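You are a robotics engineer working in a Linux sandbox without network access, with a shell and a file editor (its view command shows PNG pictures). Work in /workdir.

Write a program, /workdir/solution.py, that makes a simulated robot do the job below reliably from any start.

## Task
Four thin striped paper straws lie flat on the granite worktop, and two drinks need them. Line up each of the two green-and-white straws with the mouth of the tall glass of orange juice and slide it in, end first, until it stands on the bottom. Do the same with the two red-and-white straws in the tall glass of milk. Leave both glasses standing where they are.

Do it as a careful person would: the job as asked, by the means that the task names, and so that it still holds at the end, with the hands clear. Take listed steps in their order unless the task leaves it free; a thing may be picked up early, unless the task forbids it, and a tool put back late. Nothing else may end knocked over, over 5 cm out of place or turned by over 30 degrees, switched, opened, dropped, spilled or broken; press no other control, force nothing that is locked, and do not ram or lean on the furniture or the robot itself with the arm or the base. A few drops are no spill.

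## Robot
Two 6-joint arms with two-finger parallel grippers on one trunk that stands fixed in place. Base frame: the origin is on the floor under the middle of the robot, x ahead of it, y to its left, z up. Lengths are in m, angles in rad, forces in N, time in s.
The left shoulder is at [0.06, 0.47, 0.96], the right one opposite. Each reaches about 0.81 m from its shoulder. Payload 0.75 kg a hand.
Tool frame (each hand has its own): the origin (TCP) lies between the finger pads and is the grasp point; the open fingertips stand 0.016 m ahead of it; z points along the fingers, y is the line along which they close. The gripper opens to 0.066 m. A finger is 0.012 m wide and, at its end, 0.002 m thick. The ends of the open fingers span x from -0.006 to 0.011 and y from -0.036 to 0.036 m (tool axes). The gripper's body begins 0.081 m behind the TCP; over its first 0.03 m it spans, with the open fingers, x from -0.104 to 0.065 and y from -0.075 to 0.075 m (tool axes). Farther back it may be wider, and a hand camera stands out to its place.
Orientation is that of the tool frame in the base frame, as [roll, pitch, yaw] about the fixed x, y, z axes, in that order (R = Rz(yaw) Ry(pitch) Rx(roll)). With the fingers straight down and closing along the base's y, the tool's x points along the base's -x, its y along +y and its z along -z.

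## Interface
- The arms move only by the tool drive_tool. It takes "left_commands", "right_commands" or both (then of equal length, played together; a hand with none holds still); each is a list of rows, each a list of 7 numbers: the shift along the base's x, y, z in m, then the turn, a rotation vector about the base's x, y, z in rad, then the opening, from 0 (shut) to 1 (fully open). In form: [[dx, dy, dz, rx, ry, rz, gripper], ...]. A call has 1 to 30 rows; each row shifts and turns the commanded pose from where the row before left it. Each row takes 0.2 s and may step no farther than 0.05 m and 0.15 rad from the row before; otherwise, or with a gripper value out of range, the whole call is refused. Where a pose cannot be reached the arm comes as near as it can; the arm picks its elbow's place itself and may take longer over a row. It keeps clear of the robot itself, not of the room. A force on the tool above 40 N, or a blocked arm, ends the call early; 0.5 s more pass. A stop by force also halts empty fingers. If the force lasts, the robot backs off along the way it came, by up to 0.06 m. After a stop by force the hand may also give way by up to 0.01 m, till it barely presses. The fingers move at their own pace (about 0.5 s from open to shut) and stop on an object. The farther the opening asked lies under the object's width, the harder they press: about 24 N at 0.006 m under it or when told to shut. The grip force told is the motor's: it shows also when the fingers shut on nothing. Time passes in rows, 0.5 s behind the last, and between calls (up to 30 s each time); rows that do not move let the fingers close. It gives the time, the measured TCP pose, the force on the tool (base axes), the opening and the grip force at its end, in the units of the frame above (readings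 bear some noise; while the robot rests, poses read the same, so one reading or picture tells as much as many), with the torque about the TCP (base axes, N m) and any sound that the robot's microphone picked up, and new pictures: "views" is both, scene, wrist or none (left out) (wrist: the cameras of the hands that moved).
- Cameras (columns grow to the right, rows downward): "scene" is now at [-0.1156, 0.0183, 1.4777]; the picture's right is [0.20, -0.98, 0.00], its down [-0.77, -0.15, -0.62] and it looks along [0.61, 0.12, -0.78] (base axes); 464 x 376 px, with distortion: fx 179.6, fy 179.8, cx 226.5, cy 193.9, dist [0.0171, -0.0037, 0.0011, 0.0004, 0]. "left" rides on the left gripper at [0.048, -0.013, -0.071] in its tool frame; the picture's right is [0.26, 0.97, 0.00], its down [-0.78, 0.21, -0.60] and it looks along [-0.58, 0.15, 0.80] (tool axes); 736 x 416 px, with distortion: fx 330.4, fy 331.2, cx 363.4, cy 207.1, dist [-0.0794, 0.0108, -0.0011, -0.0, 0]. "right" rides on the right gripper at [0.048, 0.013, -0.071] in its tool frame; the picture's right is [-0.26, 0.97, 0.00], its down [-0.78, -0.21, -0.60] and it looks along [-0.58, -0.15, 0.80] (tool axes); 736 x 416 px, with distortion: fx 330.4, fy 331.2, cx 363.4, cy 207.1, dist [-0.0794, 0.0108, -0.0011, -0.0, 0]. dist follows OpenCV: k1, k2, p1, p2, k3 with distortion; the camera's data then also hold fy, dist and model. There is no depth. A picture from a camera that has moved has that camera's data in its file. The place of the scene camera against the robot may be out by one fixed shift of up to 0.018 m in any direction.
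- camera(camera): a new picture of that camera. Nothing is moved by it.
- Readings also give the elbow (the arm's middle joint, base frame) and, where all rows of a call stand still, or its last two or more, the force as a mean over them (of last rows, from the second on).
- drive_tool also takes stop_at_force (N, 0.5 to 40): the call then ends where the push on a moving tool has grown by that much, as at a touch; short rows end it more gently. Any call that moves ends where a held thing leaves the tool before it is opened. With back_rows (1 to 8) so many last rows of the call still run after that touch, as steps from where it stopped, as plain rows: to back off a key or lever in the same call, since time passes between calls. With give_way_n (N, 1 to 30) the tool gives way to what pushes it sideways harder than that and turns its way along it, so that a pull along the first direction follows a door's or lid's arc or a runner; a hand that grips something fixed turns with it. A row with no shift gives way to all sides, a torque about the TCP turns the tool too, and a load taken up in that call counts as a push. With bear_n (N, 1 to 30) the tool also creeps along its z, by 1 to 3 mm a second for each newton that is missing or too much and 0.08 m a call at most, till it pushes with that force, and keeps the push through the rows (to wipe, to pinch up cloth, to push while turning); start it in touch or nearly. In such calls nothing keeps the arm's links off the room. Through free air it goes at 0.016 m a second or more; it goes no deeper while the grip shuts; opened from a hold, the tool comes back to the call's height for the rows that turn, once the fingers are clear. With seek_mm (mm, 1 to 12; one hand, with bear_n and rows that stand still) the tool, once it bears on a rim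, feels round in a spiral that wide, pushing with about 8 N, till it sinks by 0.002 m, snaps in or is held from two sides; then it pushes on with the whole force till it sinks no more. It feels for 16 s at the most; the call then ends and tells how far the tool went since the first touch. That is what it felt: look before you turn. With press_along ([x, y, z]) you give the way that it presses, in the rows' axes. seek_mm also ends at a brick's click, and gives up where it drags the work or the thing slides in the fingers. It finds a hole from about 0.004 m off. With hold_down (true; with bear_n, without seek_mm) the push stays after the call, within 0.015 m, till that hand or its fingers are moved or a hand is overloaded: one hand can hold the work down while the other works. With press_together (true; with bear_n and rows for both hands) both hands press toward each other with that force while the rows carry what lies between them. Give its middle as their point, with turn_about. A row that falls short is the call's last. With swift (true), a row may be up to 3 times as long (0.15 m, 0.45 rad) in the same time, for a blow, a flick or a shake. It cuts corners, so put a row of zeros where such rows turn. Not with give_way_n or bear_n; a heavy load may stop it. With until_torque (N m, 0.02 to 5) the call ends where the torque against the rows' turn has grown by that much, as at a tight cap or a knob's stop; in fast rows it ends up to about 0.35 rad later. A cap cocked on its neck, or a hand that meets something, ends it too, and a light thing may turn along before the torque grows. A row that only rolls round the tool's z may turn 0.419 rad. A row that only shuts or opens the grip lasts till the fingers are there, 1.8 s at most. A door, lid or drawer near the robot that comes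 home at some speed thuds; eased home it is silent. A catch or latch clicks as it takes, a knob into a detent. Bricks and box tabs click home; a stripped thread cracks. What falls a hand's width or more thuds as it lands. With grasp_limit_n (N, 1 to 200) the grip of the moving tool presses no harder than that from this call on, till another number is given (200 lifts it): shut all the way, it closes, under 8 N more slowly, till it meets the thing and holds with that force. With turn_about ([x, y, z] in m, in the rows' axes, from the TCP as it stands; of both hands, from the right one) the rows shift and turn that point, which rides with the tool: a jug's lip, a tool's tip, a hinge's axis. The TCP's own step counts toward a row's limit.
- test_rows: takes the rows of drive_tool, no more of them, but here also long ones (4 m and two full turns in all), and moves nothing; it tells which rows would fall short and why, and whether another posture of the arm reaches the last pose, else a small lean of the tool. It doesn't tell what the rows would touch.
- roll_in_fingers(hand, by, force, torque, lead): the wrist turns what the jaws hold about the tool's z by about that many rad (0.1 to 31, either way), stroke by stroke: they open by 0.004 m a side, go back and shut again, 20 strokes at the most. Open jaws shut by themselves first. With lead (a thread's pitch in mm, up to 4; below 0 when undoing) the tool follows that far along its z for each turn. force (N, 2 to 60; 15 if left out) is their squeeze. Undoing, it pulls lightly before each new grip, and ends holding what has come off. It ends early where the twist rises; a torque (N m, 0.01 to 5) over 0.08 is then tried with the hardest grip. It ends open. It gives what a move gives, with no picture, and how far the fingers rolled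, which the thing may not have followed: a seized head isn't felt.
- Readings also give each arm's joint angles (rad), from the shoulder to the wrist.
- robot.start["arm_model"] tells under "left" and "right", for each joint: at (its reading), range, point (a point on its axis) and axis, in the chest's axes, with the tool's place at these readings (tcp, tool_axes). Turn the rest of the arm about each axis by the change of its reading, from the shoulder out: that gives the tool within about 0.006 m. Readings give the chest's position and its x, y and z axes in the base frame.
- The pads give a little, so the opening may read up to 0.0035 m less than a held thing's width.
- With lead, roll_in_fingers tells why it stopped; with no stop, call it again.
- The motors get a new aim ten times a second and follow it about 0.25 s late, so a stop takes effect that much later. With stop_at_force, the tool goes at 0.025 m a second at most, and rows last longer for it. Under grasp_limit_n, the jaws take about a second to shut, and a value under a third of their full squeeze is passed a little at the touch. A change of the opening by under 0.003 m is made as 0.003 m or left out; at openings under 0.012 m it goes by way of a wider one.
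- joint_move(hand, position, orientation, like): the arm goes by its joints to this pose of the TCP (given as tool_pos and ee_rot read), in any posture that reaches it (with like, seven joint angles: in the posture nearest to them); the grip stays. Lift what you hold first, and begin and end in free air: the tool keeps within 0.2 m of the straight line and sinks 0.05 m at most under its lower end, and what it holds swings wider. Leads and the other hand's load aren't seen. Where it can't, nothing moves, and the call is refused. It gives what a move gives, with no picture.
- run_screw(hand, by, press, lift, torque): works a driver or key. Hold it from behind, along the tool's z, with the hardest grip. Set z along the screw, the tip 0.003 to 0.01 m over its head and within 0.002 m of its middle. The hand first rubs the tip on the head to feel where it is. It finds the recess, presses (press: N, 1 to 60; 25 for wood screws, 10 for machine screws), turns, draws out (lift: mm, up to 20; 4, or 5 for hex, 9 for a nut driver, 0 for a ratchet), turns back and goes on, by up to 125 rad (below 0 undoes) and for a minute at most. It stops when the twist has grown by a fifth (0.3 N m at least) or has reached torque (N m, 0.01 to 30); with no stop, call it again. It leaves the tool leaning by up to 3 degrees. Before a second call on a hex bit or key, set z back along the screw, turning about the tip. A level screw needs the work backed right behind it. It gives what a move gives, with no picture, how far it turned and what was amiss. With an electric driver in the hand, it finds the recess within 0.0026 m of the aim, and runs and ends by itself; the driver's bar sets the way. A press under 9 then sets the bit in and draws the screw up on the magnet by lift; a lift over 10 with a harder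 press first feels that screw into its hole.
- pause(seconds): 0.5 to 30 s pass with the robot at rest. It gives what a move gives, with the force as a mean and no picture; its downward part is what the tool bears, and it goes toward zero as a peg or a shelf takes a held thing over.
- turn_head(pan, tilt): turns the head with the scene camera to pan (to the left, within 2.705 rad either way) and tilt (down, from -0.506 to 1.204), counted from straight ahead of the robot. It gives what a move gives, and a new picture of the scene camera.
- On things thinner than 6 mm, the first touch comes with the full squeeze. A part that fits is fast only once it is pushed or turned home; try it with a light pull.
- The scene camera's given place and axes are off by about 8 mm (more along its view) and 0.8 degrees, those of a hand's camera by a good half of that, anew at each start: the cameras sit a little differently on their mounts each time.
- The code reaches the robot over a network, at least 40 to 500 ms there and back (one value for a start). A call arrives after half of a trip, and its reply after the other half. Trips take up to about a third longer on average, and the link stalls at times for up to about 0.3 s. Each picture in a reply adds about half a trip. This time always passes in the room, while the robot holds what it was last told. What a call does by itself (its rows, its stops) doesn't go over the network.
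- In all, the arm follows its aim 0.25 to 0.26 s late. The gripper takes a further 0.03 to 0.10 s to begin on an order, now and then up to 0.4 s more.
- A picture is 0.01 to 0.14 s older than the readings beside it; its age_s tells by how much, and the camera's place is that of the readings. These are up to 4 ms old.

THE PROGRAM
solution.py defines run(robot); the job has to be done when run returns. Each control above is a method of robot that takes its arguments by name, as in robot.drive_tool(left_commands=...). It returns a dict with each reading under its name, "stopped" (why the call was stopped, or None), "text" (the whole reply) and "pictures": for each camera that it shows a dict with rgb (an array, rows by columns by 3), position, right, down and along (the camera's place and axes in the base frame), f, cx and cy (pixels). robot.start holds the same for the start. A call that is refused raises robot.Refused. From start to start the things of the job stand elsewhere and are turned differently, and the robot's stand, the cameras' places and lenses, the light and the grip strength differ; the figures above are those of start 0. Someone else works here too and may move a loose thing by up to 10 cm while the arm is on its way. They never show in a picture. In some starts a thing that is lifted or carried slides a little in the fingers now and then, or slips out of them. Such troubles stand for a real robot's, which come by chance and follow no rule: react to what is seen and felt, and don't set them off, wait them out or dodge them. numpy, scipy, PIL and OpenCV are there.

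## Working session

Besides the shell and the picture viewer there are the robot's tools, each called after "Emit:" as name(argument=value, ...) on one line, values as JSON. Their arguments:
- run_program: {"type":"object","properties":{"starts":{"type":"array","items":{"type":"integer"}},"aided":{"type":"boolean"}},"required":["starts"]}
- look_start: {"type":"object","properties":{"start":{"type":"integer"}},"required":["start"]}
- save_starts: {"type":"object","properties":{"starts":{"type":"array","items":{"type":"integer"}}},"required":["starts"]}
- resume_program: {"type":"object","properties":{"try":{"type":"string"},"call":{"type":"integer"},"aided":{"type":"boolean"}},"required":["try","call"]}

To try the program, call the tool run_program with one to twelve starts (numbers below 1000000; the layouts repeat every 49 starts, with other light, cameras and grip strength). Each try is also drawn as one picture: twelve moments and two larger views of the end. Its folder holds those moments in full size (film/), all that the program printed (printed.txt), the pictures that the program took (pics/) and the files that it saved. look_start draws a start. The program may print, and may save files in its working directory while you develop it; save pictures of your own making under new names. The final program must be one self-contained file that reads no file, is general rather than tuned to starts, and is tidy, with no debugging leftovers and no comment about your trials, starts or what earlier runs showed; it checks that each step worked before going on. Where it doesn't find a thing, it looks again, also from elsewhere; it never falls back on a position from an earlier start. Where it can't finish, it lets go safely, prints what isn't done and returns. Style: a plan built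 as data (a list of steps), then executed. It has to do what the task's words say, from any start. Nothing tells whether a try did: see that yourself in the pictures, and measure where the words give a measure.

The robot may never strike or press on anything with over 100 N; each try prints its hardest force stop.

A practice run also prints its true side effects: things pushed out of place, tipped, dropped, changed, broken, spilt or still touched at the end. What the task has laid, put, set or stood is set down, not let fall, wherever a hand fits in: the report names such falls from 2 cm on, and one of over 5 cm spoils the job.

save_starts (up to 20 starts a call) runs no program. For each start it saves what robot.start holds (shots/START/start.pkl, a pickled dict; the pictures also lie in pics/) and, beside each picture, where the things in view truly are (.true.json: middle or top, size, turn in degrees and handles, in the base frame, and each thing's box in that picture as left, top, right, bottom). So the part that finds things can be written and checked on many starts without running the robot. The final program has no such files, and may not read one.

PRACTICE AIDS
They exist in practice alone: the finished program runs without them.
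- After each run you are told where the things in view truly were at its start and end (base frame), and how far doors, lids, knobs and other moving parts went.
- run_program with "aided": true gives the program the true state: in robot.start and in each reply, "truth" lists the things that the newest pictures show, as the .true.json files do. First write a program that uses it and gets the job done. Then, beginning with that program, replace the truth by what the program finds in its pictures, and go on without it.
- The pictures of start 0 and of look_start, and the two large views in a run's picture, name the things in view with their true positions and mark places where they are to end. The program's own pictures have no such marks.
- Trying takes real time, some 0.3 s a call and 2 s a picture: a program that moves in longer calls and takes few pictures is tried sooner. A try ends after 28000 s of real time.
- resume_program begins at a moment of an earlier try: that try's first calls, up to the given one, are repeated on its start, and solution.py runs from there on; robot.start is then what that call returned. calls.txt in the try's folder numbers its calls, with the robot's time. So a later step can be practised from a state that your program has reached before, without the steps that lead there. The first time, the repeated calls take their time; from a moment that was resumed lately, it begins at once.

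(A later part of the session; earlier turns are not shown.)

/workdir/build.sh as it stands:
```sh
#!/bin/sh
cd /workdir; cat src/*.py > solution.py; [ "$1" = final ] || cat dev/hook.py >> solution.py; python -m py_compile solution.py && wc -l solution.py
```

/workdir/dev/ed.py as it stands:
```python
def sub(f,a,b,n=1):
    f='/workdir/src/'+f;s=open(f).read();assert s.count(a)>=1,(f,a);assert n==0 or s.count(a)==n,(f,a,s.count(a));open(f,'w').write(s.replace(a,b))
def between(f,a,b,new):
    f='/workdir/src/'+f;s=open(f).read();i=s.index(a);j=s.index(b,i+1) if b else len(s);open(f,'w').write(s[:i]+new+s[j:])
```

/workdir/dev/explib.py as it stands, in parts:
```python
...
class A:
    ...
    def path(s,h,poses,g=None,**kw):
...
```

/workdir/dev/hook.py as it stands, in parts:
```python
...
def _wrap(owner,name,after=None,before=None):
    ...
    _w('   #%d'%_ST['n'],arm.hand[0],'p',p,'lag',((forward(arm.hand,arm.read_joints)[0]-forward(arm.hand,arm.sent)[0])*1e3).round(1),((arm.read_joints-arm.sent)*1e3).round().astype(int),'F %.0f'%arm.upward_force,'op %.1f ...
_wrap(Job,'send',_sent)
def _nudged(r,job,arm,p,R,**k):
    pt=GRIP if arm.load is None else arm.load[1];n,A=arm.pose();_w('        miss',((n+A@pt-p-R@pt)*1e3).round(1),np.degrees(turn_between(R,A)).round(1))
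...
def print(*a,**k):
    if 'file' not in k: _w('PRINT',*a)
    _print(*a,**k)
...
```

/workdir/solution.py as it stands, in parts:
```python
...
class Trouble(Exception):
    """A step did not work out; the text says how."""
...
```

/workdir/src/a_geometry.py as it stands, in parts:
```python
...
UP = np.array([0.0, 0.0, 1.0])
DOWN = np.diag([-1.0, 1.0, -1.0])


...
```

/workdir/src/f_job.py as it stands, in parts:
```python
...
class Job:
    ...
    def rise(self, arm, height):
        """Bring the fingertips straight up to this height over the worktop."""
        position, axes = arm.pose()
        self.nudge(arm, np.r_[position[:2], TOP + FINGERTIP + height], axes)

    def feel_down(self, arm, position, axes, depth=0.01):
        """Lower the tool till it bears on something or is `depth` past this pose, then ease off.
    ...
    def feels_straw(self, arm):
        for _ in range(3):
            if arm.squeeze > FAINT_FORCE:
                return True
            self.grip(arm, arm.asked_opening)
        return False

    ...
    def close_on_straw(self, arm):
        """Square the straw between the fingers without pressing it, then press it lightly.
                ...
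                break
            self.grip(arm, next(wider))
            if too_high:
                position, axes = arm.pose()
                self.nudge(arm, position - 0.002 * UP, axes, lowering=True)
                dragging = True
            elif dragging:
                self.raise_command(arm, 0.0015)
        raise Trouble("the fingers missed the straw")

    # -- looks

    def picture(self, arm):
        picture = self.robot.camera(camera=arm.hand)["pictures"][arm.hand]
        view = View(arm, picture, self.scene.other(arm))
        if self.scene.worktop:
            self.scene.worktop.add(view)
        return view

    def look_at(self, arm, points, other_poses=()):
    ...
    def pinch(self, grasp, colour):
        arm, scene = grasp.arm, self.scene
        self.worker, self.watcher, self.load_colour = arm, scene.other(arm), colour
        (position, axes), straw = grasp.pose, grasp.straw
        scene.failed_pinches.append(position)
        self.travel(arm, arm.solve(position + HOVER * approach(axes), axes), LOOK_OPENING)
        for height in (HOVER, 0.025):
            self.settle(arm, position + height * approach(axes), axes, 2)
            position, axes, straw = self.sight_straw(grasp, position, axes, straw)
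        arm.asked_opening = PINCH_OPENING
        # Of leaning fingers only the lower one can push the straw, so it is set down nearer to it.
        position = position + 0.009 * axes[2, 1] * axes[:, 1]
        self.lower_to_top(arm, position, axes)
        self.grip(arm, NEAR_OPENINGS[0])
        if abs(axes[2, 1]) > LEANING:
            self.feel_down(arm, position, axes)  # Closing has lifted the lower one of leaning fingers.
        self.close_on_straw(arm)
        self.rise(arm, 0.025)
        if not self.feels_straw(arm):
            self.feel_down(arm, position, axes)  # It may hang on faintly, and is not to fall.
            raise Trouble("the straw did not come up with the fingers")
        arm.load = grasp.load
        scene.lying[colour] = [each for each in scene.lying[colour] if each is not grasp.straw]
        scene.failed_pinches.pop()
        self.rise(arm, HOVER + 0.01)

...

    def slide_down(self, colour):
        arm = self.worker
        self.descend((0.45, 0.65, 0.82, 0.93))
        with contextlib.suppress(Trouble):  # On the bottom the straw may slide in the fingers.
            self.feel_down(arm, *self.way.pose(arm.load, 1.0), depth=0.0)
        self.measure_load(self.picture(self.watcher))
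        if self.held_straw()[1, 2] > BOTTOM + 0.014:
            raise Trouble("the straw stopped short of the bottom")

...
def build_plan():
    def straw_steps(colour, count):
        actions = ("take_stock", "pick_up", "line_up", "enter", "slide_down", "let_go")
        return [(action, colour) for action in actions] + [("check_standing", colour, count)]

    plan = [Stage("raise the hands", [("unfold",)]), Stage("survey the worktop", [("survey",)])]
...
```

View /workdir/runs/041_start8/film.png

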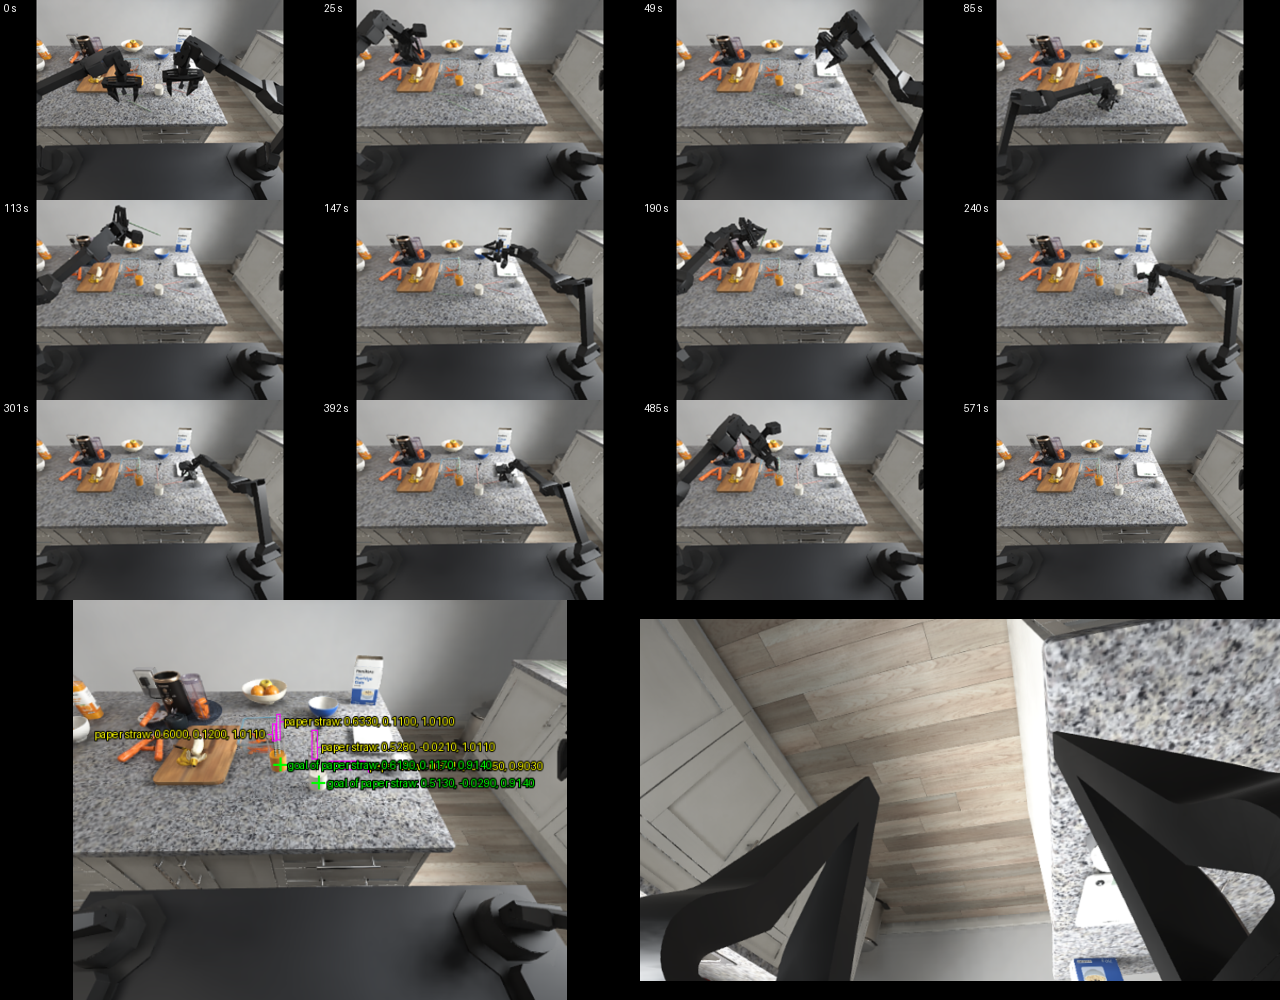

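```bash
cd /workdir; sed -n 421,606p runs/041_start8/dev.txt | cut -c1-190
```

```text
 295.6    grasp ('right', np.float64(19.64), array([ 0.6476, -0.1969,  0.915 ]), array([ 0.2548,  0.4195, -0.8713]), [[0.0274, -0.0, 0.0038], [-0.1577, -0.0, 0.0711]])
 295.6 PINCH ['red']
 300.8    #201 r p [ 0.6236 -0.2074  0.9604] lag [ -2.3  -4.8 -10.2] [-4  5 17 -8  6  4] F -5 op 36.0/36.0/0.1  q [ 0.34  0.75  0.83  0.33  1.2  -1.61]
 301.8    #202 r p [ 0.6262 -0.2018  0.969 ] lag [ -0.7  -3.6 -31.9] [-4 44  9 -6 10  2] F -6 op 36.0/36.0/0.1  q [ 0.34  0.75  0.8   0.34  1.2  -1.62]
 301.8         miss [ 0.3  0.8 -1.6] [-0.   0.2  0.2]
 301.8    #203 PIC right ties 8 off [-0.4 -0.3 -0.4] [-0.12 -0.08  0.13]
 301.8         TRUE {'name': 'paper straw', 'centre': [0.6, 0.12, 1.011], 'size': [0.197, 0.006, 0.006], 'yaw': 22.0, 'tilt': 97, 'foot_top_z': [0.914, 1.109]}
 301.8         TRUE {'name': 'paper straw', 'centre': [0.633, 0.11, 1.01], 'size': [0.197, 0.006, 0.006], 'yaw': -8.0, 'tilt': 77, 'foot_top_z': [0.914, 1.107]}
 301.8         TRUE {'name': 'paper straw', 'centre': [0.528, -0.021, 1.011], 'size': [0.197, 0.006, 0.006], 'yaw': -156.0, 'tilt': 79, 'foot_top_z': [0.914, 1.108]}
 301.8    sight [[-0.5, 1.4, 0.0], [0.3, 1.6, 0.0]] shift [-0.4  1.4  0. ]
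 303.3    #204 r p [ 0.638  -0.1972  0.9395] lag [-2.8 -3.7 -9.3] [-4  4 16 -3  6  0] F -4 op 36.0/36.0/0.0  q [ 0.34  0.82  0.78  0.35  1.15 -1.63]
 303.3         miss [-0.1  0.6  1.4] [ 0.2 -0.2  0. ]
 303.3    #205 PIC right ties 8 off [-0.5 -0.3 -0.4] [-0.08 -0.06  0.15]
 303.3         TRUE {'name': 'paper straw', 'centre': [0.6, 0.12, 1.011], 'size': [0.197, 0.006, 0.006], 'yaw': 22.0, 'tilt': 97, 'foot_top_z': [0.914, 1.109]}
 303.3         TRUE {'name': 'paper straw', 'centre': [0.633, 0.11, 1.01], 'size': [0.197, 0.006, 0.006], 'yaw': -8.0, 'tilt': 77, 'foot_top_z': [0.914, 1.107]}
 303.3         TRUE {'name': 'paper straw', 'centre': [0.528, -0.021, 1.011], 'size': [0.197, 0.006, 0.006], 'yaw': -156.0, 'tilt': 79, 'foot_top_z': [0.914, 1.108]}
 303.3    sight [[0.4, 0.1, 0.0], [-0.0, 0.0, 0.0]] shift [0.3 0.1 0. ]
 304.6    #206 r p [ 0.6467 -0.1942  0.9271] lag [-2.3 -2.2 -9.7] [-2  0 27  0 -9 -1] F -5 op 26.0/25.9/0.0  q [ 0.34  0.87  0.72  0.35  1.15 -1.63]
 304.6         miss [ 0.5  1.6 -0.2] [ 0.3 -0.4 -0.1]
 304.6 FEEL_DOWN []
 305.4    #207 r p [ 0.6499 -0.1928  0.9234] lag [-2.9 -0.3 -9.7] [ 1 10  6 -2  7 -3] F -5 op 26.0/25.9/0.0  q [ 0.34  0.92  0.64  0.34  1.2  -1.62]
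 305.4         miss [-0.8  1.8 -0.2] [-0.2  0.2  0.6]
 306.3    #208 r p [ 0.651  -0.1927  0.923 ] lag [-2.3  1.7 -6.2] [ 4  9  0 -2  6  2] F 12 op 26.0/26.6/1.7  q [ 0.34  0.9   0.67  0.34  1.17 -1.62]
 306.3         miss [0.5 2.  3.1] [ 0.2 -0.3 -0.1]
 307.2    #209 r p [ 0.6511 -0.1929  0.9229] lag [-1.8  3.4 -2.7] [ 5  7 -5  4  5  7] F 10 op 26.0/26.2/1.3  q [ 0.34  0.9   0.67  0.35  1.17 -1.62]
 307.2         miss [0.5 1.8 3.5] [ 0.5 -0.2 -0.2]
 308.0    #210 r p [ 0.6509 -0.1934  0.923 ] lag [ -1.8  -1.  -10.1] [-1  5 21  2 -9 -2] F -4 op 26.0/25.9/0.0  q [ 0.34  0.91  0.66  0.34  1.18 -1.62]
 308.0   touch at 0.006718977145332317
 309.0    #211 r p [ 0.6509 -0.1949  0.9238] lag [-1.9 -2.4 -9.4] [-1  6 13 -5  1  0] F -3 op 13.0/13.0/0.2  q [ 0.34  0.91  0.65  0.34  1.19 -1.62]
 309.0 FEEL_DOWN []
 310.1    #212 r p [ 0.6513 -0.1946  0.9213] lag [ 0.  -1.9 -5.3] [ -1  15 -17 -10  16   6] F 6 op 13.0/13.0/0.1  q [ 0.34  0.91  0.65  0.34  1.19 -1.62]
 310.1         miss [ 0.6 -0.1  1. ] [-0.2  0.1  0.1]
 310.9    #213 r p [ 0.6514 -0.1947  0.9205] lag [ 0.9 -2.  -2.5] [-4  8 -9  0  7 -1] F 14 op 13.0/13.3/0.5  q [ 0.34  0.9   0.69  0.35  1.15 -1.63]
 310.9         miss [0.8 0.  2.8] [ 0.6 -0.4 -0. ]
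 311.7    #214 r p [ 0.6513 -0.1947  0.9204] lag [ 1.5 -2.1  1. ] [-5  3 -7  4  4  2] F 6 op 13.0/13.0/0.1  q [ 0.34  0.9   0.69  0.35  1.16 -1.62]
 311.7         miss [ 0.7 -0.   3.5] [ 0.4 -0.2 -0.3]
 312.6    #215 r p [ 0.651  -0.1945  0.9207] lag [-0.2 -1.8 -5.9] [-1  6  5 -5 -2  1] F -3 op 13.0/12.6/0.0  q [ 0.34  0.9   0.68  0.34  1.17 -1.62]
 312.6   touch at 0.004222908813037107
 312.6 CLOSE_ON_STRAW []
 313.6    #216 r p [ 0.6508 -0.1946  0.9196] lag [-0.4 -1.9 -7. ] [-1  6  7 -5 -2  1] F -0 op 8.0/7.5/0.5  q [ 0.34  0.91  0.68  0.34  1.17 -1.62]
 314.9    #217 r p [ 0.6509 -0.1947  0.9201] lag [-0.3 -2.  -6.4] [-2  6  6 -2 -1 -1] F -2 op 10.5/10.4/0.1  q [ 0.34  0.91  0.68  0.35  1.17 -1.63]
 315.8    #218 r p [ 0.6504 -0.1947  0.9202] lag [-0.8 -2.  -7.8] [-2 10  1 -3  5  0] F -4 op 10.5/10.4/0.0  q [ 0.34  0.91  0.67  0.34  1.18 -1.62]
 317.1    #219 r p [ 0.6504 -0.1947  0.9197] lag [-0.8 -2.  -8.3] [-2 12  0 -3  6  0] F 0 op 7.2/7.8/0.0  q [ 0.34  0.91  0.67  0.34  1.18 -1.62]
 318.5    #220 r p [ 0.6512 -0.1945  0.9202] lag [ 0.  -1.8 -7.8] [-2 10  2 -3  0  1] F 1 op 11.0/10.7/0.0  q [ 0.34  0.91  0.67  0.34  1.17 -1.62]
 319.3    #221 r p [ 0.6512 -0.1945  0.9202] lag [ 0.  -1.8 -9.3] [-3 11  7  0 -4 -3] F -3 op 11.0/10.9/0.1  q [ 0.34  0.91  0.67  0.35  1.18 -1.62]
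 320.5    #222 r p [ 0.6512 -0.1943  0.9204] lag [ 0.  -1.6 -9.1] [-2 13  2 -1  0  1] F 3 op 6.6/5.8/0.0  q [ 0.34  0.91  0.66  0.35  1.18 -1.62]
 321.6    #223 r p [ 0.6514 -0.1943  0.9202] lag [ 0.2 -1.6 -9.3] [-2 12  5 -1 -5  0] F 8 op 11.5/11.7/0.1  q [ 0.34  0.91  0.67  0.35  1.18 -1.62]
 322.4    #224 r p [ 0.6512 -0.1943  0.9202] lag [ 0.  -1.6 -9.3] [-3 13  3  1 -1  0] F 1 op 6.2/5.8/0.8  q [ 0.34  0.91  0.66  0.35  1.18 -1.62]
 323.4    #225 r p [ 0.6512 -0.1944  0.9201] lag [ 0.  -1.7 -9.5] [-1 12  4 -5 -3  0] F 0 op 10.5/10.2/0.1  q [ 0.34  0.91  0.66  0.34  1.18 -1.62]
 324.9    #226 r p [ 0.6512 -0.1944  0.9191] lag [  0.   -1.7 -10.4] [-2 12  8 -1 -6  0] F 11 op 7.0/6.2/0.1  q [ 0.34  0.91  0.67  0.35  1.17 -1.62]
 326.0    #227 r p [ 0.6524 -0.1942  0.9203] lag [ 1.2 -1.5 -9.2] [ -3  12   6   0 -10  -1] F 2 op 11.0/10.7/0.1  q [ 0.34  0.91  0.67  0.35  1.17 -1.62]
 326.8    #228 r p [ 0.6524 -0.1943  0.9202] lag [  1.2  -1.6 -10.8] [ -3  12  12   1 -15  -4] F 5 op 11.0/10.6/0.1  q [ 0.34  0.91  0.67  0.35  1.17 -1.62]
 328.1    #229 r p [ 0.65   -0.1952  0.9211] lag [-1.3 -2.4 -9.9] [-3 13  3 -2  7 -2] F -4 op 7.4/8.2/0.0  q [ 0.34  0.91  0.66  0.34  1.19 -1.62]
 329.5    #230 r p [ 0.65   -0.1951  0.9216] lag [-1.3 -2.3 -9.4] [-3 13  0 -2  9 -2] F -5 op 11.5/11.0/0.0  q [ 0.34  0.91  0.65  0.34  1.19 -1.62]
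 330.5    #231 r p [ 0.6502 -0.195   0.9216] lag [-1.1 -2.2 -9.4] [-2 12  3 -2  6 -3] F -3 op 6.8/6.2/0.0  q [ 0.34  0.91  0.66  0.34  1.19 -1.62]
 331.6    #232 r p [ 0.6503 -0.1949  0.9217] lag [-1.  -2.1 -9.3] [-2 13  0 -2  7 -2] F -3 op 10.5/10.2/0.1  q [ 0.34  0.91  0.66  0.34  1.19 -1.62]
 332.4    #233 r p [ 0.6509 -0.1948  0.9211] lag [-0.4 -2.1 -7.9] [-3 15 -6 -3 10 -1] F 6 op 10.5/10.2/0.0  q [ 0.34  0.91  0.65  0.34  1.19 -1.62]
 332.4         miss [0.6 0.  1.4] [ 0.  -0.1 -0. ]
 333.7    #234 r p [ 0.6511 -0.1947  0.9208] lag [-0.2 -2.  -8.2] [-2 14 -5 -3  7  0] F 6 op 7.0/6.6/0.1  q [ 0.34  0.91  0.66  0.34  1.19 -1.62]
 334.8    #235 r p [ 0.6514 -0.1946  0.9204] lag [ 0.2 -1.9 -8.6] [-2 14 -3 -3  3  0] F 8 op 11.0/11.5/0.3  q [ 0.34  0.91  0.66  0.34  1.18 -1.62]
 335.6    #236 r p [ 0.6511 -0.1946  0.9204] lag [-0.1 -1.9 -8.6] [-2 13 -1 -3  3  0] F -0 op 5.8/5.4/1.1  q [ 0.34  0.91  0.66  0.34  1.18 -1.62]
 336.8    #237 r p [ 0.6509 -0.1945  0.9387] lag [ -1.9  -2.4 -12.3] [-2  9 16 -1  1  2] F -3 op 5.8/5.0/0.1  q [ 0.34  0.92  0.58  0.34  1.25 -1.59]
 336.8         miss [-0.3  0.1 -2.3] [ 0.1  0.2 -0.1]
 337.7    #238 r p [ 0.6514 -0.1943  0.9389] lag [ -1.4  -2.2 -12.2] [-1  9 17 -4 -3  3] F 1 op 5.8/5.0/0.0  q [ 0.34  0.92  0.59  0.33  1.24 -1.59]
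 338.5    #239 r p [ 0.6514 -0.1943  0.9388] lag [ -1.4  -2.2 -12.3] [-1  9 17 -4 -3  3] F 0 op 5.8/5.0/0.1  q [ 0.34  0.92  0.59  0.33  1.24 -1.59]
 339.3    #240 r p [ 0.6514 -0.1942  0.9388] lag [ -1.4  -2.1 -12.3] [-1 10 15 -3 -2  2] F 0 op 5.8/5.0/0.1  q [ 0.34  0.92  0.58  0.33  1.25 -1.59]
 339.3 FEEL_DOWN []
 340.4    #241 r p [ 0.6498 -0.1953  0.9263] lag [ -0.8  -2.3 -17.4] [-2 22  8 -2 -1  0] F 5 op 5.8/5.0/0.1  q [ 0.34  0.92  0.63  0.34  1.22 -1.61]
 340.4         miss [-1.  -0.7 -9. ] [-0.3  0.8  0.1]
 341.3    #242 r p [ 0.6511 -0.1947  0.9211] lag [  0.   -2.3 -17.7] [-3 32 -9 -1  8 -4] F 3 op 5.8/5.3/0.8  q [ 0.34  0.91  0.65  0.34  1.19 -1.62]
 341.3         miss [ 0.4 -0.1 -1.7] [-0.1  0.2  0.3]
 342.1    #243 r p [ 0.6521 -0.1945  0.9189] lag [  1.5  -2.2 -16.5] [ -4  33 -15  -2   6  -2] F 7 op 5.8/5.3/1.1  q [ 0.34  0.91  0.68  0.34  1.16 -1.62]
 342.1         miss [1.6 0.1 1.3] [ 0.1 -0.3 -0.1]
 343.0    #244 r p [ 0.6518 -0.1946  0.9189] lag [  2.6  -2.2 -13. ] [-3 24 -7 -3 -6  2] F 9 op 5.8/5.1/0.7  q [ 0.34  0.9   0.7   0.34  1.14 -1.63]
 343.0         miss [1.3 0.1 3.6] [ 0.2 -0.6 -0.4]
 344.1    #245 r p [ 0.6508 -0.1948  0.9193] lag [ 3.2 -2.2  1.4] [ -4   0  -2  -2 -10   1] F 1 op 5.8/5.1/0.7  q [ 0.34  0.9   0.7   0.35  1.15 -1.63]
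 344.1         miss [ 0.3 -0.2  3.9] [ 0.1 -0.4 -0. ]
 344.9    #246 r p [ 0.65   -0.1949  0.9191] lag [ -0.6  -2.6 -16.2] [-4 24  1  2  4 -6] F 3 op 5.8/5.3/1.1  q [ 0.34  0.9   0.69  0.35  1.16 -1.63]
 344.9   touch at 0.003052311071849334
 344.9 PRINT stand red straw 2 in the milk: the straw did not come up with the fingers
 344.9 RECOVER []
 345.9    #247 r p [ 0.6518 -0.1943  0.9232] lag [  1.2  -2.  -12.2] [-4 21 -2  3 -2 -7] F 1 op 26.0/25.8/0.0  q [ 0.34  0.89  0.69  0.35  1.15 -1.63]
 347.2    #248 r p [ 0.6493 -0.1951  0.9848] lag [ 0.6 -2.  -9.4] [ -3  -2  32   2 -17  -9] F -8 op 26.0/26.2/0.1  q [ 0.34  0.92  0.44  0.32  1.36 -1.55]
 347.2         miss [-2.4 -0.8 -1.2] [ 0.  -0.2 -0.2]
 347.2 PICK_UP ['red']
 347.2 WITHDRAW []
 347.2 PARK []
 352.4    #249 r p [ 0.2378 -0.5065  1.1981] lag [ 6.9 -0.4 -1.3] [  6  24 -11  -1  -2  -5] F 10 op 66.0/65.9/0.0  q [-0.16 -0.5   1.56 -0.05  2.03 -0.23]
 352.4 PARK []
 352.4    grasp ('right', np.float64(22.64), array([ 0.6476, -0.1969,  0.915 ]), array([ 0.2548,  0.4195, -0.8713]), [[0.0274, -0.0, 0.0038], [-0.1577, -0.0, 0.0711]])
 352.4 PINCH ['red']
 357.8    #250 r p [ 0.6246 -0.2069  0.9604] lag [ -1.3  -4.3 -10.1] [-4  5 18 -7 -1  5] F -5 op 36.0/36.0/0.1  q [ 0.34  0.75  0.83  0.33  1.2  -1.61]
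 359.1    #251 r p [ 0.6264 -0.2015  0.9684] lag [  0.5  -2.9 -32.4] [-3 44 13 -5 -1  1] F -8 op 36.0/36.0/0.1  q [ 0.34  0.75  0.8   0.34  1.2  -1.62]
 359.1         miss [ 0.5  1.1 -2.2] [0.  0.  0.3]
 359.1    #252 PIC right ties 8 off [-0.7 -0.2 -0.3] [-0.09 -0.09  0.1 ]
 359.1         TRUE {'name': 'paper straw', 'centre': [0.6, 0.12, 1.011], 'size': [0.197, 0.006, 0.006], 'yaw': 22.0, 'tilt': 97, 'foot_top_z': [0.914, 1.109]}
 359.1         TRUE {'name': 'paper straw', 'centre': [0.633, 0.11, 1.01], 'size': [0.197, 0.006, 0.006], 'yaw': -8.0, 'tilt': 77, 'foot_top_z': [0.914, 1.107]}
 359.1         TRUE {'name': 'paper straw', 'centre': [0.528, -0.021, 1.011], 'size': [0.197, 0.006, 0.006], 'yaw': -156.0, 'tilt': 79, 'foot_top_z': [0.914, 1.108]}
 359.1    sight [[4.2, 2.2, 0.0], [4.6, 2.3, 0.0]] shift [4.3 2.2 0. ]
 360.5    #253 r p [ 0.6404 -0.196   0.9375] lag [ -3.4  -2.3 -10.7] [-1  9 11 -6 11 -1] F -5 op 36.0/36.0/0.1  q [ 0.34  0.85  0.72  0.34  1.19 -1.62]
 360.5         miss [-2.6  1.  -0.7] [-0.3  0.4  0.5]
 361.4    #254 r p [ 0.645  -0.1948  0.9392] lag [-1.1 -0.1 -9.8] [ 2  9 10 -5 -5 -1] F 4 op 36.0/36.0/0.1  q [ 0.34  0.85  0.72  0.34  1.16 -1.62]
 361.4         miss [2.3 2.3 1.1] [ 0.3 -0.8 -0.1]
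 361.4    #255 PIC right ties 8 off [-0.5  0.  -0.3] [-0.08 -0.07  0.08]
 361.4         TRUE {'name': 'paper straw', 'centre': [0.6, 0.12, 1.011], 'size': [0.197, 0.006, 0.006], 'yaw': 22.0, 'tilt': 97, 'foot_top_z': [0.914, 1.109]}
 361.4         TRUE {'name': 'paper straw', 'centre': [0.633, 0.11, 1.01], 'size': [0.197, 0.006, 0.006], 'yaw': -8.0, 'tilt': 77, 'foot_top_z': [0.914, 1.107]}
 361.4         TRUE {'name': 'paper straw', 'centre': [0.528, -0.021, 1.011], 'size': [0.197, 0.006, 0.006], 'yaw': -156.0, 'tilt': 79, 'foot_top_z': [0.914, 1.108]}
 361.4    sight [[0.2, 0.2, 0.0], [-0.3, 0.1, 0.0]] shift [0.1 0.2 0. ]
 362.9    #256 r p [ 0.6494 -0.1946  0.9272] lag [-2.8  0.1 -9.8] [ 2  6 15 -3 -1 -2] F -5 op 26.0/25.9/0.1  q [ 0.34  0.91  0.65  0.34  1.2  -1.62]
 362.9         miss [-1.3  0.3 -0.1] [0.  0.3 0.1]
 362.9 FEEL_DOWN []
 363.7    #257 r p [ 0.6546 -0.1937  0.9233] lag [ -3.1   0.2 -10.2] [ 2  9 11  0  4 -5] F -5 op 26.0/25.9/0.1  q [ 0.34  0.94  0.59  0.34  1.22 -1.61]
 363.7         miss [-0.4  0.1 -0.4] [0.1 0.2 0.2]
 364.8    #258 r p [ 0.6558 -0.1938  0.923 ] lag [-1.4  0.4 -4.7] [ 1 11 -8  1 12  0] F 8 op 26.0/25.9/0.2  q [ 0.34  0.94  0.6   0.34  1.21 -1.61]
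 364.8         miss [ 0.8 -0.1  3.2] [ 0.2 -0.1 -0.1]
 365.6    #259 r p [ 0.656  -0.1938  0.9229] lag [-0.5  0.3 -1.3] [  0   7 -11   1  10   4] F 16 op 26.0/26.2/1.0  q [ 0.34  0.94  0.61  0.34  1.2  -1.61]
 365.6         miss [ 1.  -0.1  3.5] [ 0.2 -0.3 -0.3]
 366.4    #260 r p [ 0.6559 -0.1938  0.9232] lag [ -1.9   0.  -10.4] [ 2 11  7 -6  1  3] F 2 op 26.0/25.9/0.0  q [ 0.34  0.95  0.59  0.34  1.22 -1.61]
 366.4   touch at 0.006671925473983431
 367.5    #261 r p [ 0.656  -0.1939  0.9232] lag [ -1.8  -0.1 -10.4] [ 2 12  6 -6  1  3] F -1 op 13.0/13.0/0.0  q [ 0.34  0.95  0.59  0.34  1.22 -1.61]
 367.5 FEEL_DOWN []
 368.3    #262 r p [ 0.6559 -0.1944  0.9206] lag [-0.8 -0.8 -9.1] [ 1 15 -5 -8  7  8] F 8 op 13.0/13.0/0.0  q [ 0.34  0.94  0.6   0.34  1.21 -1.61]
 368.3         miss [ 0.9 -0.7  0.9] [-0.   0.  -0.2]
 369.1    #263 r p [ 0.656  -0.1945  0.9206] lag [ 0.1 -1.6 -5.6] [ -1  13 -11  -5  10   5] F 12 op 13.0/13.1/0.6  q [ 0.34  0.94  0.61  0.34  1.2  -1.62]
 369.1         miss [ 1.  -0.7  3.5] [ 0.2 -0.3  0.1]
 370.0    #264 r p [ 0.656  -0.1946  0.9205] lag [ 1.  -2.5 -2.2] [-4  5 -3  0  2  2] F 11 op 13.0/13.1/0.0  q [ 0.34  0.93  0.63  0.35  1.18 -1.62]
 370.0         miss [ 1.  -0.8  3.5] [ 0.4 -0.4 -0.2]
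 370.8    #265 r p [ 0.6556 -0.1949  0.9206] lag [-1.1 -1.3 -9.1] [ 0 10  5 -4  2  2] F 13 op 13.0/13.1/1.0  q [ 0.34  0.94  0.61  0.34  1.2  -1.62]
 370.8   touch at 0.004236740836767838
 370.8 CLOSE_ON_STRAW []
 371.8    #266 r p [ 0.6554 -0.195   0.9193] lag [ -1.3  -1.3 -10.3] [ 0 13  4 -3  3  2] F 6 op 7.0/6.7/0.1  q [ 0.34  0.94  0.61  0.34  1.2  -1.62]
 373.2    #267 r p [ 0.6565 -0.1947  0.9201] lag [-0.2 -1.1 -9.6] [-1 13  2 -3 -1  1] F -3 op 10.5/10.2/0.1  q [ 0.34  0.94  0.61  0.34  1.2  -1.62]
 374.0    #268 r p [ 0.6552 -0.1951  0.9201] lag [ -1.5  -1.4 -11. ] [-1 13  6 -2  2  0] F -4 op 10.5/10.6/0.0  q [ 0.34  0.94  0.61  0.34  1.21 -1.62]
 375.4    #269 r p [ 0.6552 -0.1949  0.9215] lag [-1.5 -1.2 -9.6] [-1 15 -2 -3  9  0] F -3 op 7.4/7.4/0.0  q [ 0.34  0.94  0.6   0.34  1.21 -1.62]
 376.7    #270 r p [ 0.6554 -0.1949  0.9215] lag [-1.4 -1.2 -9.6] [-1 15 -4 -3 10  1] F -1 op 11.0/11.4/0.0  q [ 0.34  0.95  0.6   0.34  1.21 -1.62]
 377.5    #271 r p [ 0.6553 -0.1949  0.9214] lag [-1.5 -1.1 -7.7] [ -1  16 -11  -4  16   3] F 1 op 11.0/11.4/0.0  q [ 0.34  0.95  0.6   0.34  1.21 -1.62]
 377.5         miss [-0.   0.   1.9] [-0. -0.  0.]
 378.9    #272 r p [ 0.6554 -0.1949  0.9211] lag [-1.4 -1.1 -8. ] [ -1  17 -11  -3  16   3] F 3 op 7.6/8.2/0.0  q [ 0.34  0.95  0.6   0.34  1.21 -1.62]
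 380.2    #273 r p [ 0.6555 -0.195   0.921 ] lag [-1.3 -1.2 -8.1] [ -1  17 -12  -3  16   3] F -1 op 11.5/11.2/0.1  q [ 0.34  0.95  0.59  0.34  1.21 -1.62]
 381.0    #274 r p [ 0.6564 -0.1946  0.9211] lag [-0.4 -0.9 -6. ] [ -1  18 -19  -4  17   5] F 6 op 11.5/11.2/0.0  q [ 0.34  0.95  0.6   0.34  1.21 -1.62]
 381.0         miss [0.9 0.3 2.1] [ 0.1 -0.3 -0.1]
 381.9    #275 r p [ 0.6565 -0.195   0.9191] lag [-0.3 -1.3 -8. ] [-2 16 -7 -1  8  0] F 12 op 7.2/6.7/0.8  q [ 0.33  0.94  0.61  0.35  1.2  -1.62]
 382.7    #276 r p [ 0.6575 -0.1947  0.9198] lag [ 0.7 -1.  -7.4] [-1 15 -8 -2  3  0] F 4 op 10.5/9.9/0.1  q [ 0.34  0.94  0.61  0.34  1.19 -1.62]
 383.5    #277 r p [ 0.6575 -0.1947  0.9197] lag [ 0.7 -1.  -9. ] [-1 15 -2 -2 -2 -2] F 8 op 10.5/10.1/0.1  q [ 0.34  0.94  0.61  0.34  1.19 -1.62]
 384.9    #278 r p [ 0.6575 -0.1946  0.9195] lag [ 0.7 -0.9 -9.2] [ 0 15 -1 -4 -3  0] F 4 op 6.9/7.4/0.2  q [ 0.34  0.94  0.61  0.34  1.19 -1.62]
 386.2    #279 r p [ 0.6582 -0.1944  0.9201] lag [ 1.4 -0.7 -8.6] [ -1  12   5   1 -12  -3] F 8 op 11.0/10.4/0.0  q [ 0.34  0.94  0.61  0.35  1.18 -1.62]
 387.1    #280 r p [ 0.6578 -0.1945  0.9202] lag [  1.   -0.8 -10. ] [-2 14  4  1 -9 -3] F -2 op 11.0/10.6/0.1  q [ 0.34  0.94  0.61  0.35  1.19 -1.62]
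 388.3    #281 r p [ 0.6564 -0.1959  0.9194] lag [ -0.4  -2.2 -10.8] [-2 12  6 -6 -2  0] F -0 op 7.4/7.2/0.1  q [ 0.34  0.94  0.61  0.34  1.2  -1.62]
 389.3    #282 r p [ 0.657  -0.1954  0.9202] lag [  0.2  -1.7 -10. ] [-1 14  0 -7 -1  2] F 4 op 11.5/10.7/0.1  q [ 0.34  0.94  0.6   0.34  1.2  -1.62]
 390.2    #283 r p [ 0.6571 -0.1953  0.9202] lag [  0.3  -1.6 -11.5] [-1 15  4 -7 -5  0] F 1 op 11.5/10.7/0.0  q [ 0.34  0.94  0.6   0.34  1.2  -1.62]
 391.5    #284 r p [ 0.6557 -0.1956  0.92  ] lag [ -1.1  -1.8 -11.7] [-1 14  6 -5  1  0] F -1 op 7.5/8.5/0.1  q [ 0.34  0.94  0.6   0.34  1.21 -1.61]
 392.9    #285 r p [ 0.6559 -0.1952  0.9217] lag [-1.  -1.4 -9.9] [-1 18 -8 -2 12  0] F -4 op 10.5/10.6/0.0  q [ 0.34  0.95  0.59  0.34  1.22 -1.62]
 394.2    #286 r p [ 0.6561 -0.1952  0.9223] lag [-0.8 -1.4 -9.3] [ -2  20 -14  -3  15   1] F -5 op 7.4/6.6/0.1  q [ 0.34  0.95  0.58  0.34  1.22 -1.61]
 395.3    #287 r p [ 0.6558 -0.1952  0.9219] lag [-1.1 -1.4 -9.7] [-1 18 -7 -2 12  0] F 6 op 11.0/10.6/0.0  q [ 0.34  0.95  0.59  0.34  1.22 -1.62]
 396.1    #288 r p [ 0.6559 -0.1951  0.9217] lag [-1.  -1.3 -7.9] [ -1  19 -16  -3  19   3] F 1 op 11.0/10.6/0.0  q [ 0.34  0.95  0.59  0.34  1.22 -1.61]
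 396.1         miss [0.1 0.1 1.8] [ 0. -0. -0.]
 397.4    #289 r p [ 0.6559 -0.1951  0.9203] lag [-1.  -1.3 -9.3] [ -1  19 -11  -5  14   1] F 5 op 7.4/7.2/0.1  q [ 0.34  0.95  0.59  0.34  1.21 -1.62]
 398.5    #290 r p [ 0.656  -0.1949  0.9203] lag [-0.8 -1.2 -9.4] [ 0 16 -6 -5  9  3] F 6 op 11.5/11.0/0.1  q [ 0.34  0.95  0.6   0.34  1.21 -1.62]
 399.4    #291 r p [ 0.6568 -0.1948  0.9199] lag [-0.  -1.1 -9.8] [ -1  21 -13  -5  10   1] F 3 op 6.8/6.2/0.7  q [ 0.34  0.95  0.59  0.34  1.21 -1.62]
 400.4    #292 r p [ 0.6571 -0.1948  0.9199] lag [ 0.3 -1.1 -9.7] [ -1  22 -14  -3  10   1] F 5 op 10.5/9.9/0.1  q [ 0.34  0.95  0.59  0.34  1.21 -1.62]
 401.7    #293 r p [ 0.6565 -0.1949  0.9197] lag [-0.3 -1.2 -9.9] [ -2  20 -10   0  10  -1] F -0 op 6.6/7.2/0.1  q [ 0.33  0.95  0.59  0.35  1.21 -1.62]
 403.1    #294 r p [ 0.6573 -0.1948  0.9202] lag [ 0.5 -1.1 -9.5] [-2 17 -5 -1  1 -1] F 4 op 11.0/10.6/0.1  q [ 0.33  0.95  0.6   0.34  1.2  -1.62]
 404.3    #295 r p [ 0.6573 -0.1953  0.92  ] lag [ 0.5 -1.6 -9.7] [-2 16 -2 -1  0 -3] F 1 op 6.0/5.8/1.9  q [ 0.33  0.95  0.6   0.34  1.2  -1.62]
 405.4    #296 r p [ 0.6572 -0.195   0.9401] lag [ -1.   -1.8 -10.7] [-2  9 14  0 -2  0] F -6 op 6.0/5.3/0.0  q [ 0.33  0.96  0.51  0.34  1.27 -1.59]
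 405.4         miss [-0.1  0.4 -0.9] [ 0.1  0.1 -0.2]
 406.2    #297 r p [ 0.657  -0.195   0.9403] lag [ -1.2  -1.8 -10.5] [-1  7 16 -2 -3  0] F -6 op 6.0/5.3/0.1  q [ 0.34  0.96  0.51  0.33  1.27 -1.59]
 407.1    #298 r p [ 0.6571 -0.195   0.9404] lag [ -1.1  -1.8 -10.4] [-1  8 14 -2 -1  1] F -5 op 6.0/5.3/0.0  q [ 0.34  0.96  0.51  0.33  1.28 -1.59]
 407.9    #299 r p [ 0.6571 -0.1949  0.9405] lag [ -1.1  -1.7 -10.3] [-1  8 12 -2 -1  1] F -4 op 6.0/5.3/0.1  q [ 0.34  0.96  0.51  0.33  1.28 -1.59]
 407.9 FEEL_DOWN []
 408.9    #300 r p [ 0.6557 -0.1941  0.9373] lag [ 0.4 -1.7 -7.2] [ -2  17 -14  -3  11   6] F 3 op 6.0/5.3/0.0  q [ 0.34  0.96  0.52  0.33  1.27 -1.59]
 408.9         miss [ 0.6 -0.4  0.3] [-0.   0.1 -0.1]
 409.9    #301 r p [ 0.6549 -0.1949  0.9297] lag [  0.2  -2.9 -11.2] [-4 21 -9 -3 10  4] F 5 op 6.0/5.3/0.0  q [ 0.34  0.95  0.56  0.33  1.25 -1.6 ]
 409.9         miss [-0.3 -1.2 -4.2] [-0.2  0.4 -0. ]
 410.7    #302 r p [ 0.6558 -0.1936  0.9208] lag [  0.9  -2.8 -16.6] [-2 27 -5 -8  1  5] F 6 op 6.0/5.8/1.7  q [ 0.34  0.95  0.59  0.33  1.21 -1.61]
 410.7         miss [ 0.7  0.  -5.4] [-0.3  0.  -0.1]
 411.5    #303 r p [ 0.6558 -0.1936  0.9191] lag [  1.6  -2.7 -14.9] [-3 24 -3 -4 -4 -2] F 9 op 6.0/5.4/0.4  q [ 0.34  0.94  0.62  0.35  1.19 -1.63]
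 411.5         miss [0.8 0.2 1.8] [ 0.2 -0.4  0.2]
 412.4    #304 r p [ 0.6557 -0.1936  0.9192] lag [  2.1  -2.6 -11.3] [-4 18  0 -1 -8 -6] F 2 op 6.0/5.3/0.2  q [ 0.34  0.93  0.63  0.35  1.18 -1.63]
 412.4         miss [0.7 0.2 3.7] [ 0.3 -0.4  0.1]
 413.4    #305 r p [ 0.6556 -0.1937  0.9191] lag [ 3.  -2.5 -1.2] [ -5  -1   9   2 -17  -9] F 6 op 6.0/5.3/0.2  q [ 0.34  0.93  0.63  0.35  1.18 -1.62]
 413.4         miss [0.7 0.1 3.5] [ 0.3 -0.5 -0.1]
 414.2    #306 r p [ 0.6555 -0.1936  0.9192] lag [  1.4  -2.7 -14.8] [ -3  18   9  -4 -13  -1] F 1 op 6.0/5.3/0.5  q [ 0.34  0.93  0.63  0.35  1.18 -1.63]
 414.2   touch at 0.0028604869797448362
 414.2 PRINT stand red straw 2 in the milk: the straw did not come up with the fingers
 414.2 RECOVER []
 415.3    #307 r p [ 0.6567 -0.1934  0.9231] lag [  2.6  -2.5 -10.9] [ -4  17   0  -2 -11  -5] F 2 op 26.0/25.6/0.0  q [ 0.34  0.93  0.62  0.35  1.18 -1.63]
```

```bash
cd /workdir; cat > /tmp/e.py <<'EOF'
import sys; sys.path.insert(0,'dev')
from ed import *
sub('f_job.py',"""        self.close_on_straw(arm)
        self.rise(arm, 0.025)
        if not self.feels_straw(arm):
            self.feel_down(arm, position, axes)  # It may hang on faintly, and is not to fall.
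            raise Trouble("the straw did not come up with the fingers")
""","""        self.close_on_straw(arm)
        self.lift_straw(arm, position, axes)
""")
sub('f_job.py',"""        raise Trouble("the fingers missed the straw")
""","""        raise Trouble("the fingers missed the straw")

    def lift_straw(self, arm, position, axes):
        for _ in range(2):
            self.rise(arm, 0.025)
            if self.feels_straw(arm):
                return
            # A straw that hangs on faintly is not to fall; one that stayed behind is wedged in anew.
            self.feel_down(arm, position, axes)
        raise Trouble("the straw did not come up with the fingers")
""")
EOF
python /tmp/e.py; ./build.sh final; awk 'length>110' solution.py; python -m pyflakes solution.py 2>&1 | head; grep -n "upward_force" solution.py; cp solution.py /workdir/dev/final_v1.py
```

```text
1576 solution.py
python3.13: No module named pyflakes
169:        self.upward_force = reply[self.hand + "_contact_force"][2]
```

```bash
cd /workdir; cat > /tmp/e.py <<'EOF'
import sys; sys.path.insert(0,'dev')
from ed import *
sub('b_arm.py',"""        self.upward_force = reply[self.hand + "_contact_force"][2]
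""","")
s=open('dev/hook.py').read()
s=s.replace("_wrap(Job,'send',_sent)","_wrap(Job,'send',_sent)\n_wrap(Arm,'update',lambda r,arm,reply:setattr(arm,'upward_force',reply[arm.hand+'_contact_force'][2]))")
open('dev/hook.py','w').write(s)
EOF
python /tmp/e.py; ./build.sh final; cat > dev/unused.py <<'EOF'
import ast,re,collections
s=open('/workdir/solution.py').read();t=ast.parse(s)
words=collections.Counter(re.findall(r'[A-Za-z_]\w*',s))
for n in ast.walk(t):
    names=[]
    if isinstance(n,(ast.FunctionDef,ast.ClassDef)): names=[n.name]+([a.arg for a in n.args.args] if isinstance(n,ast.FunctionDef) else [])
    if isinstance(n,ast.Name) and isinstance(n.ctx,ast.Store): names=[n.id]
    if isinstance(n,ast.Attribute) and isinstance(n.ctx,ast.Store): names=[n.attr]
    for x in names:
        if words[x]<2: print('once:',x,n.lineno)
for f in ast.walk(t):
    if isinstance(f,ast.FunctionDef):
        st={n.id for n in ast.walk(f) if isinstance(n,ast.Name) and isinstance(n.ctx,ast.Store)}|{a.arg for a in f.args.args}
        ld={n.id for n in ast.walk(f) if isinstance(n,ast.Name) and isinstance(n.ctx,ast.Load)}
        for x in st-ld-{'_','self'}: print('unused in',f.name,x)
EOF
python dev/unused.py; cp solution.py dev/final_v1.py
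```

```text
1575 solution.py
once: run 1571
once: DOWN 27
unused in slide_down colour
```

```bash
cd /workdir; python - <<'EOF'
import sys; sys.path.insert(0,'dev')
from ed import *
sub('a_geometry.py',"DOWN = np.diag([-1.0, 1.0, -1.0])\n","")
sub('f_job.py',"def slide_down(self, colour):","def slide_down(self):")
sub('f_job.py',"""        actions = ("take_stock", "pick_up", "line_up", "enter", "slide_down", "let_go")
        return [(action, colour) for action in actions] + [("check_standing", colour, count)]
""","""        return [("take_stock", colour), ("pick_up", colour), ("line_up", colour), ("enter", colour),
                ("slide_down",), ("let_go", colour), ("check_standing", colour, count)]
""")
EOF
grep -n "DOWN\b" dev/hook.py | head -3; ./build.sh final; python dev/unused.py; cp solution.py dev/final_v1.py
```

```text
1574 solution.py
once: run 1570
```

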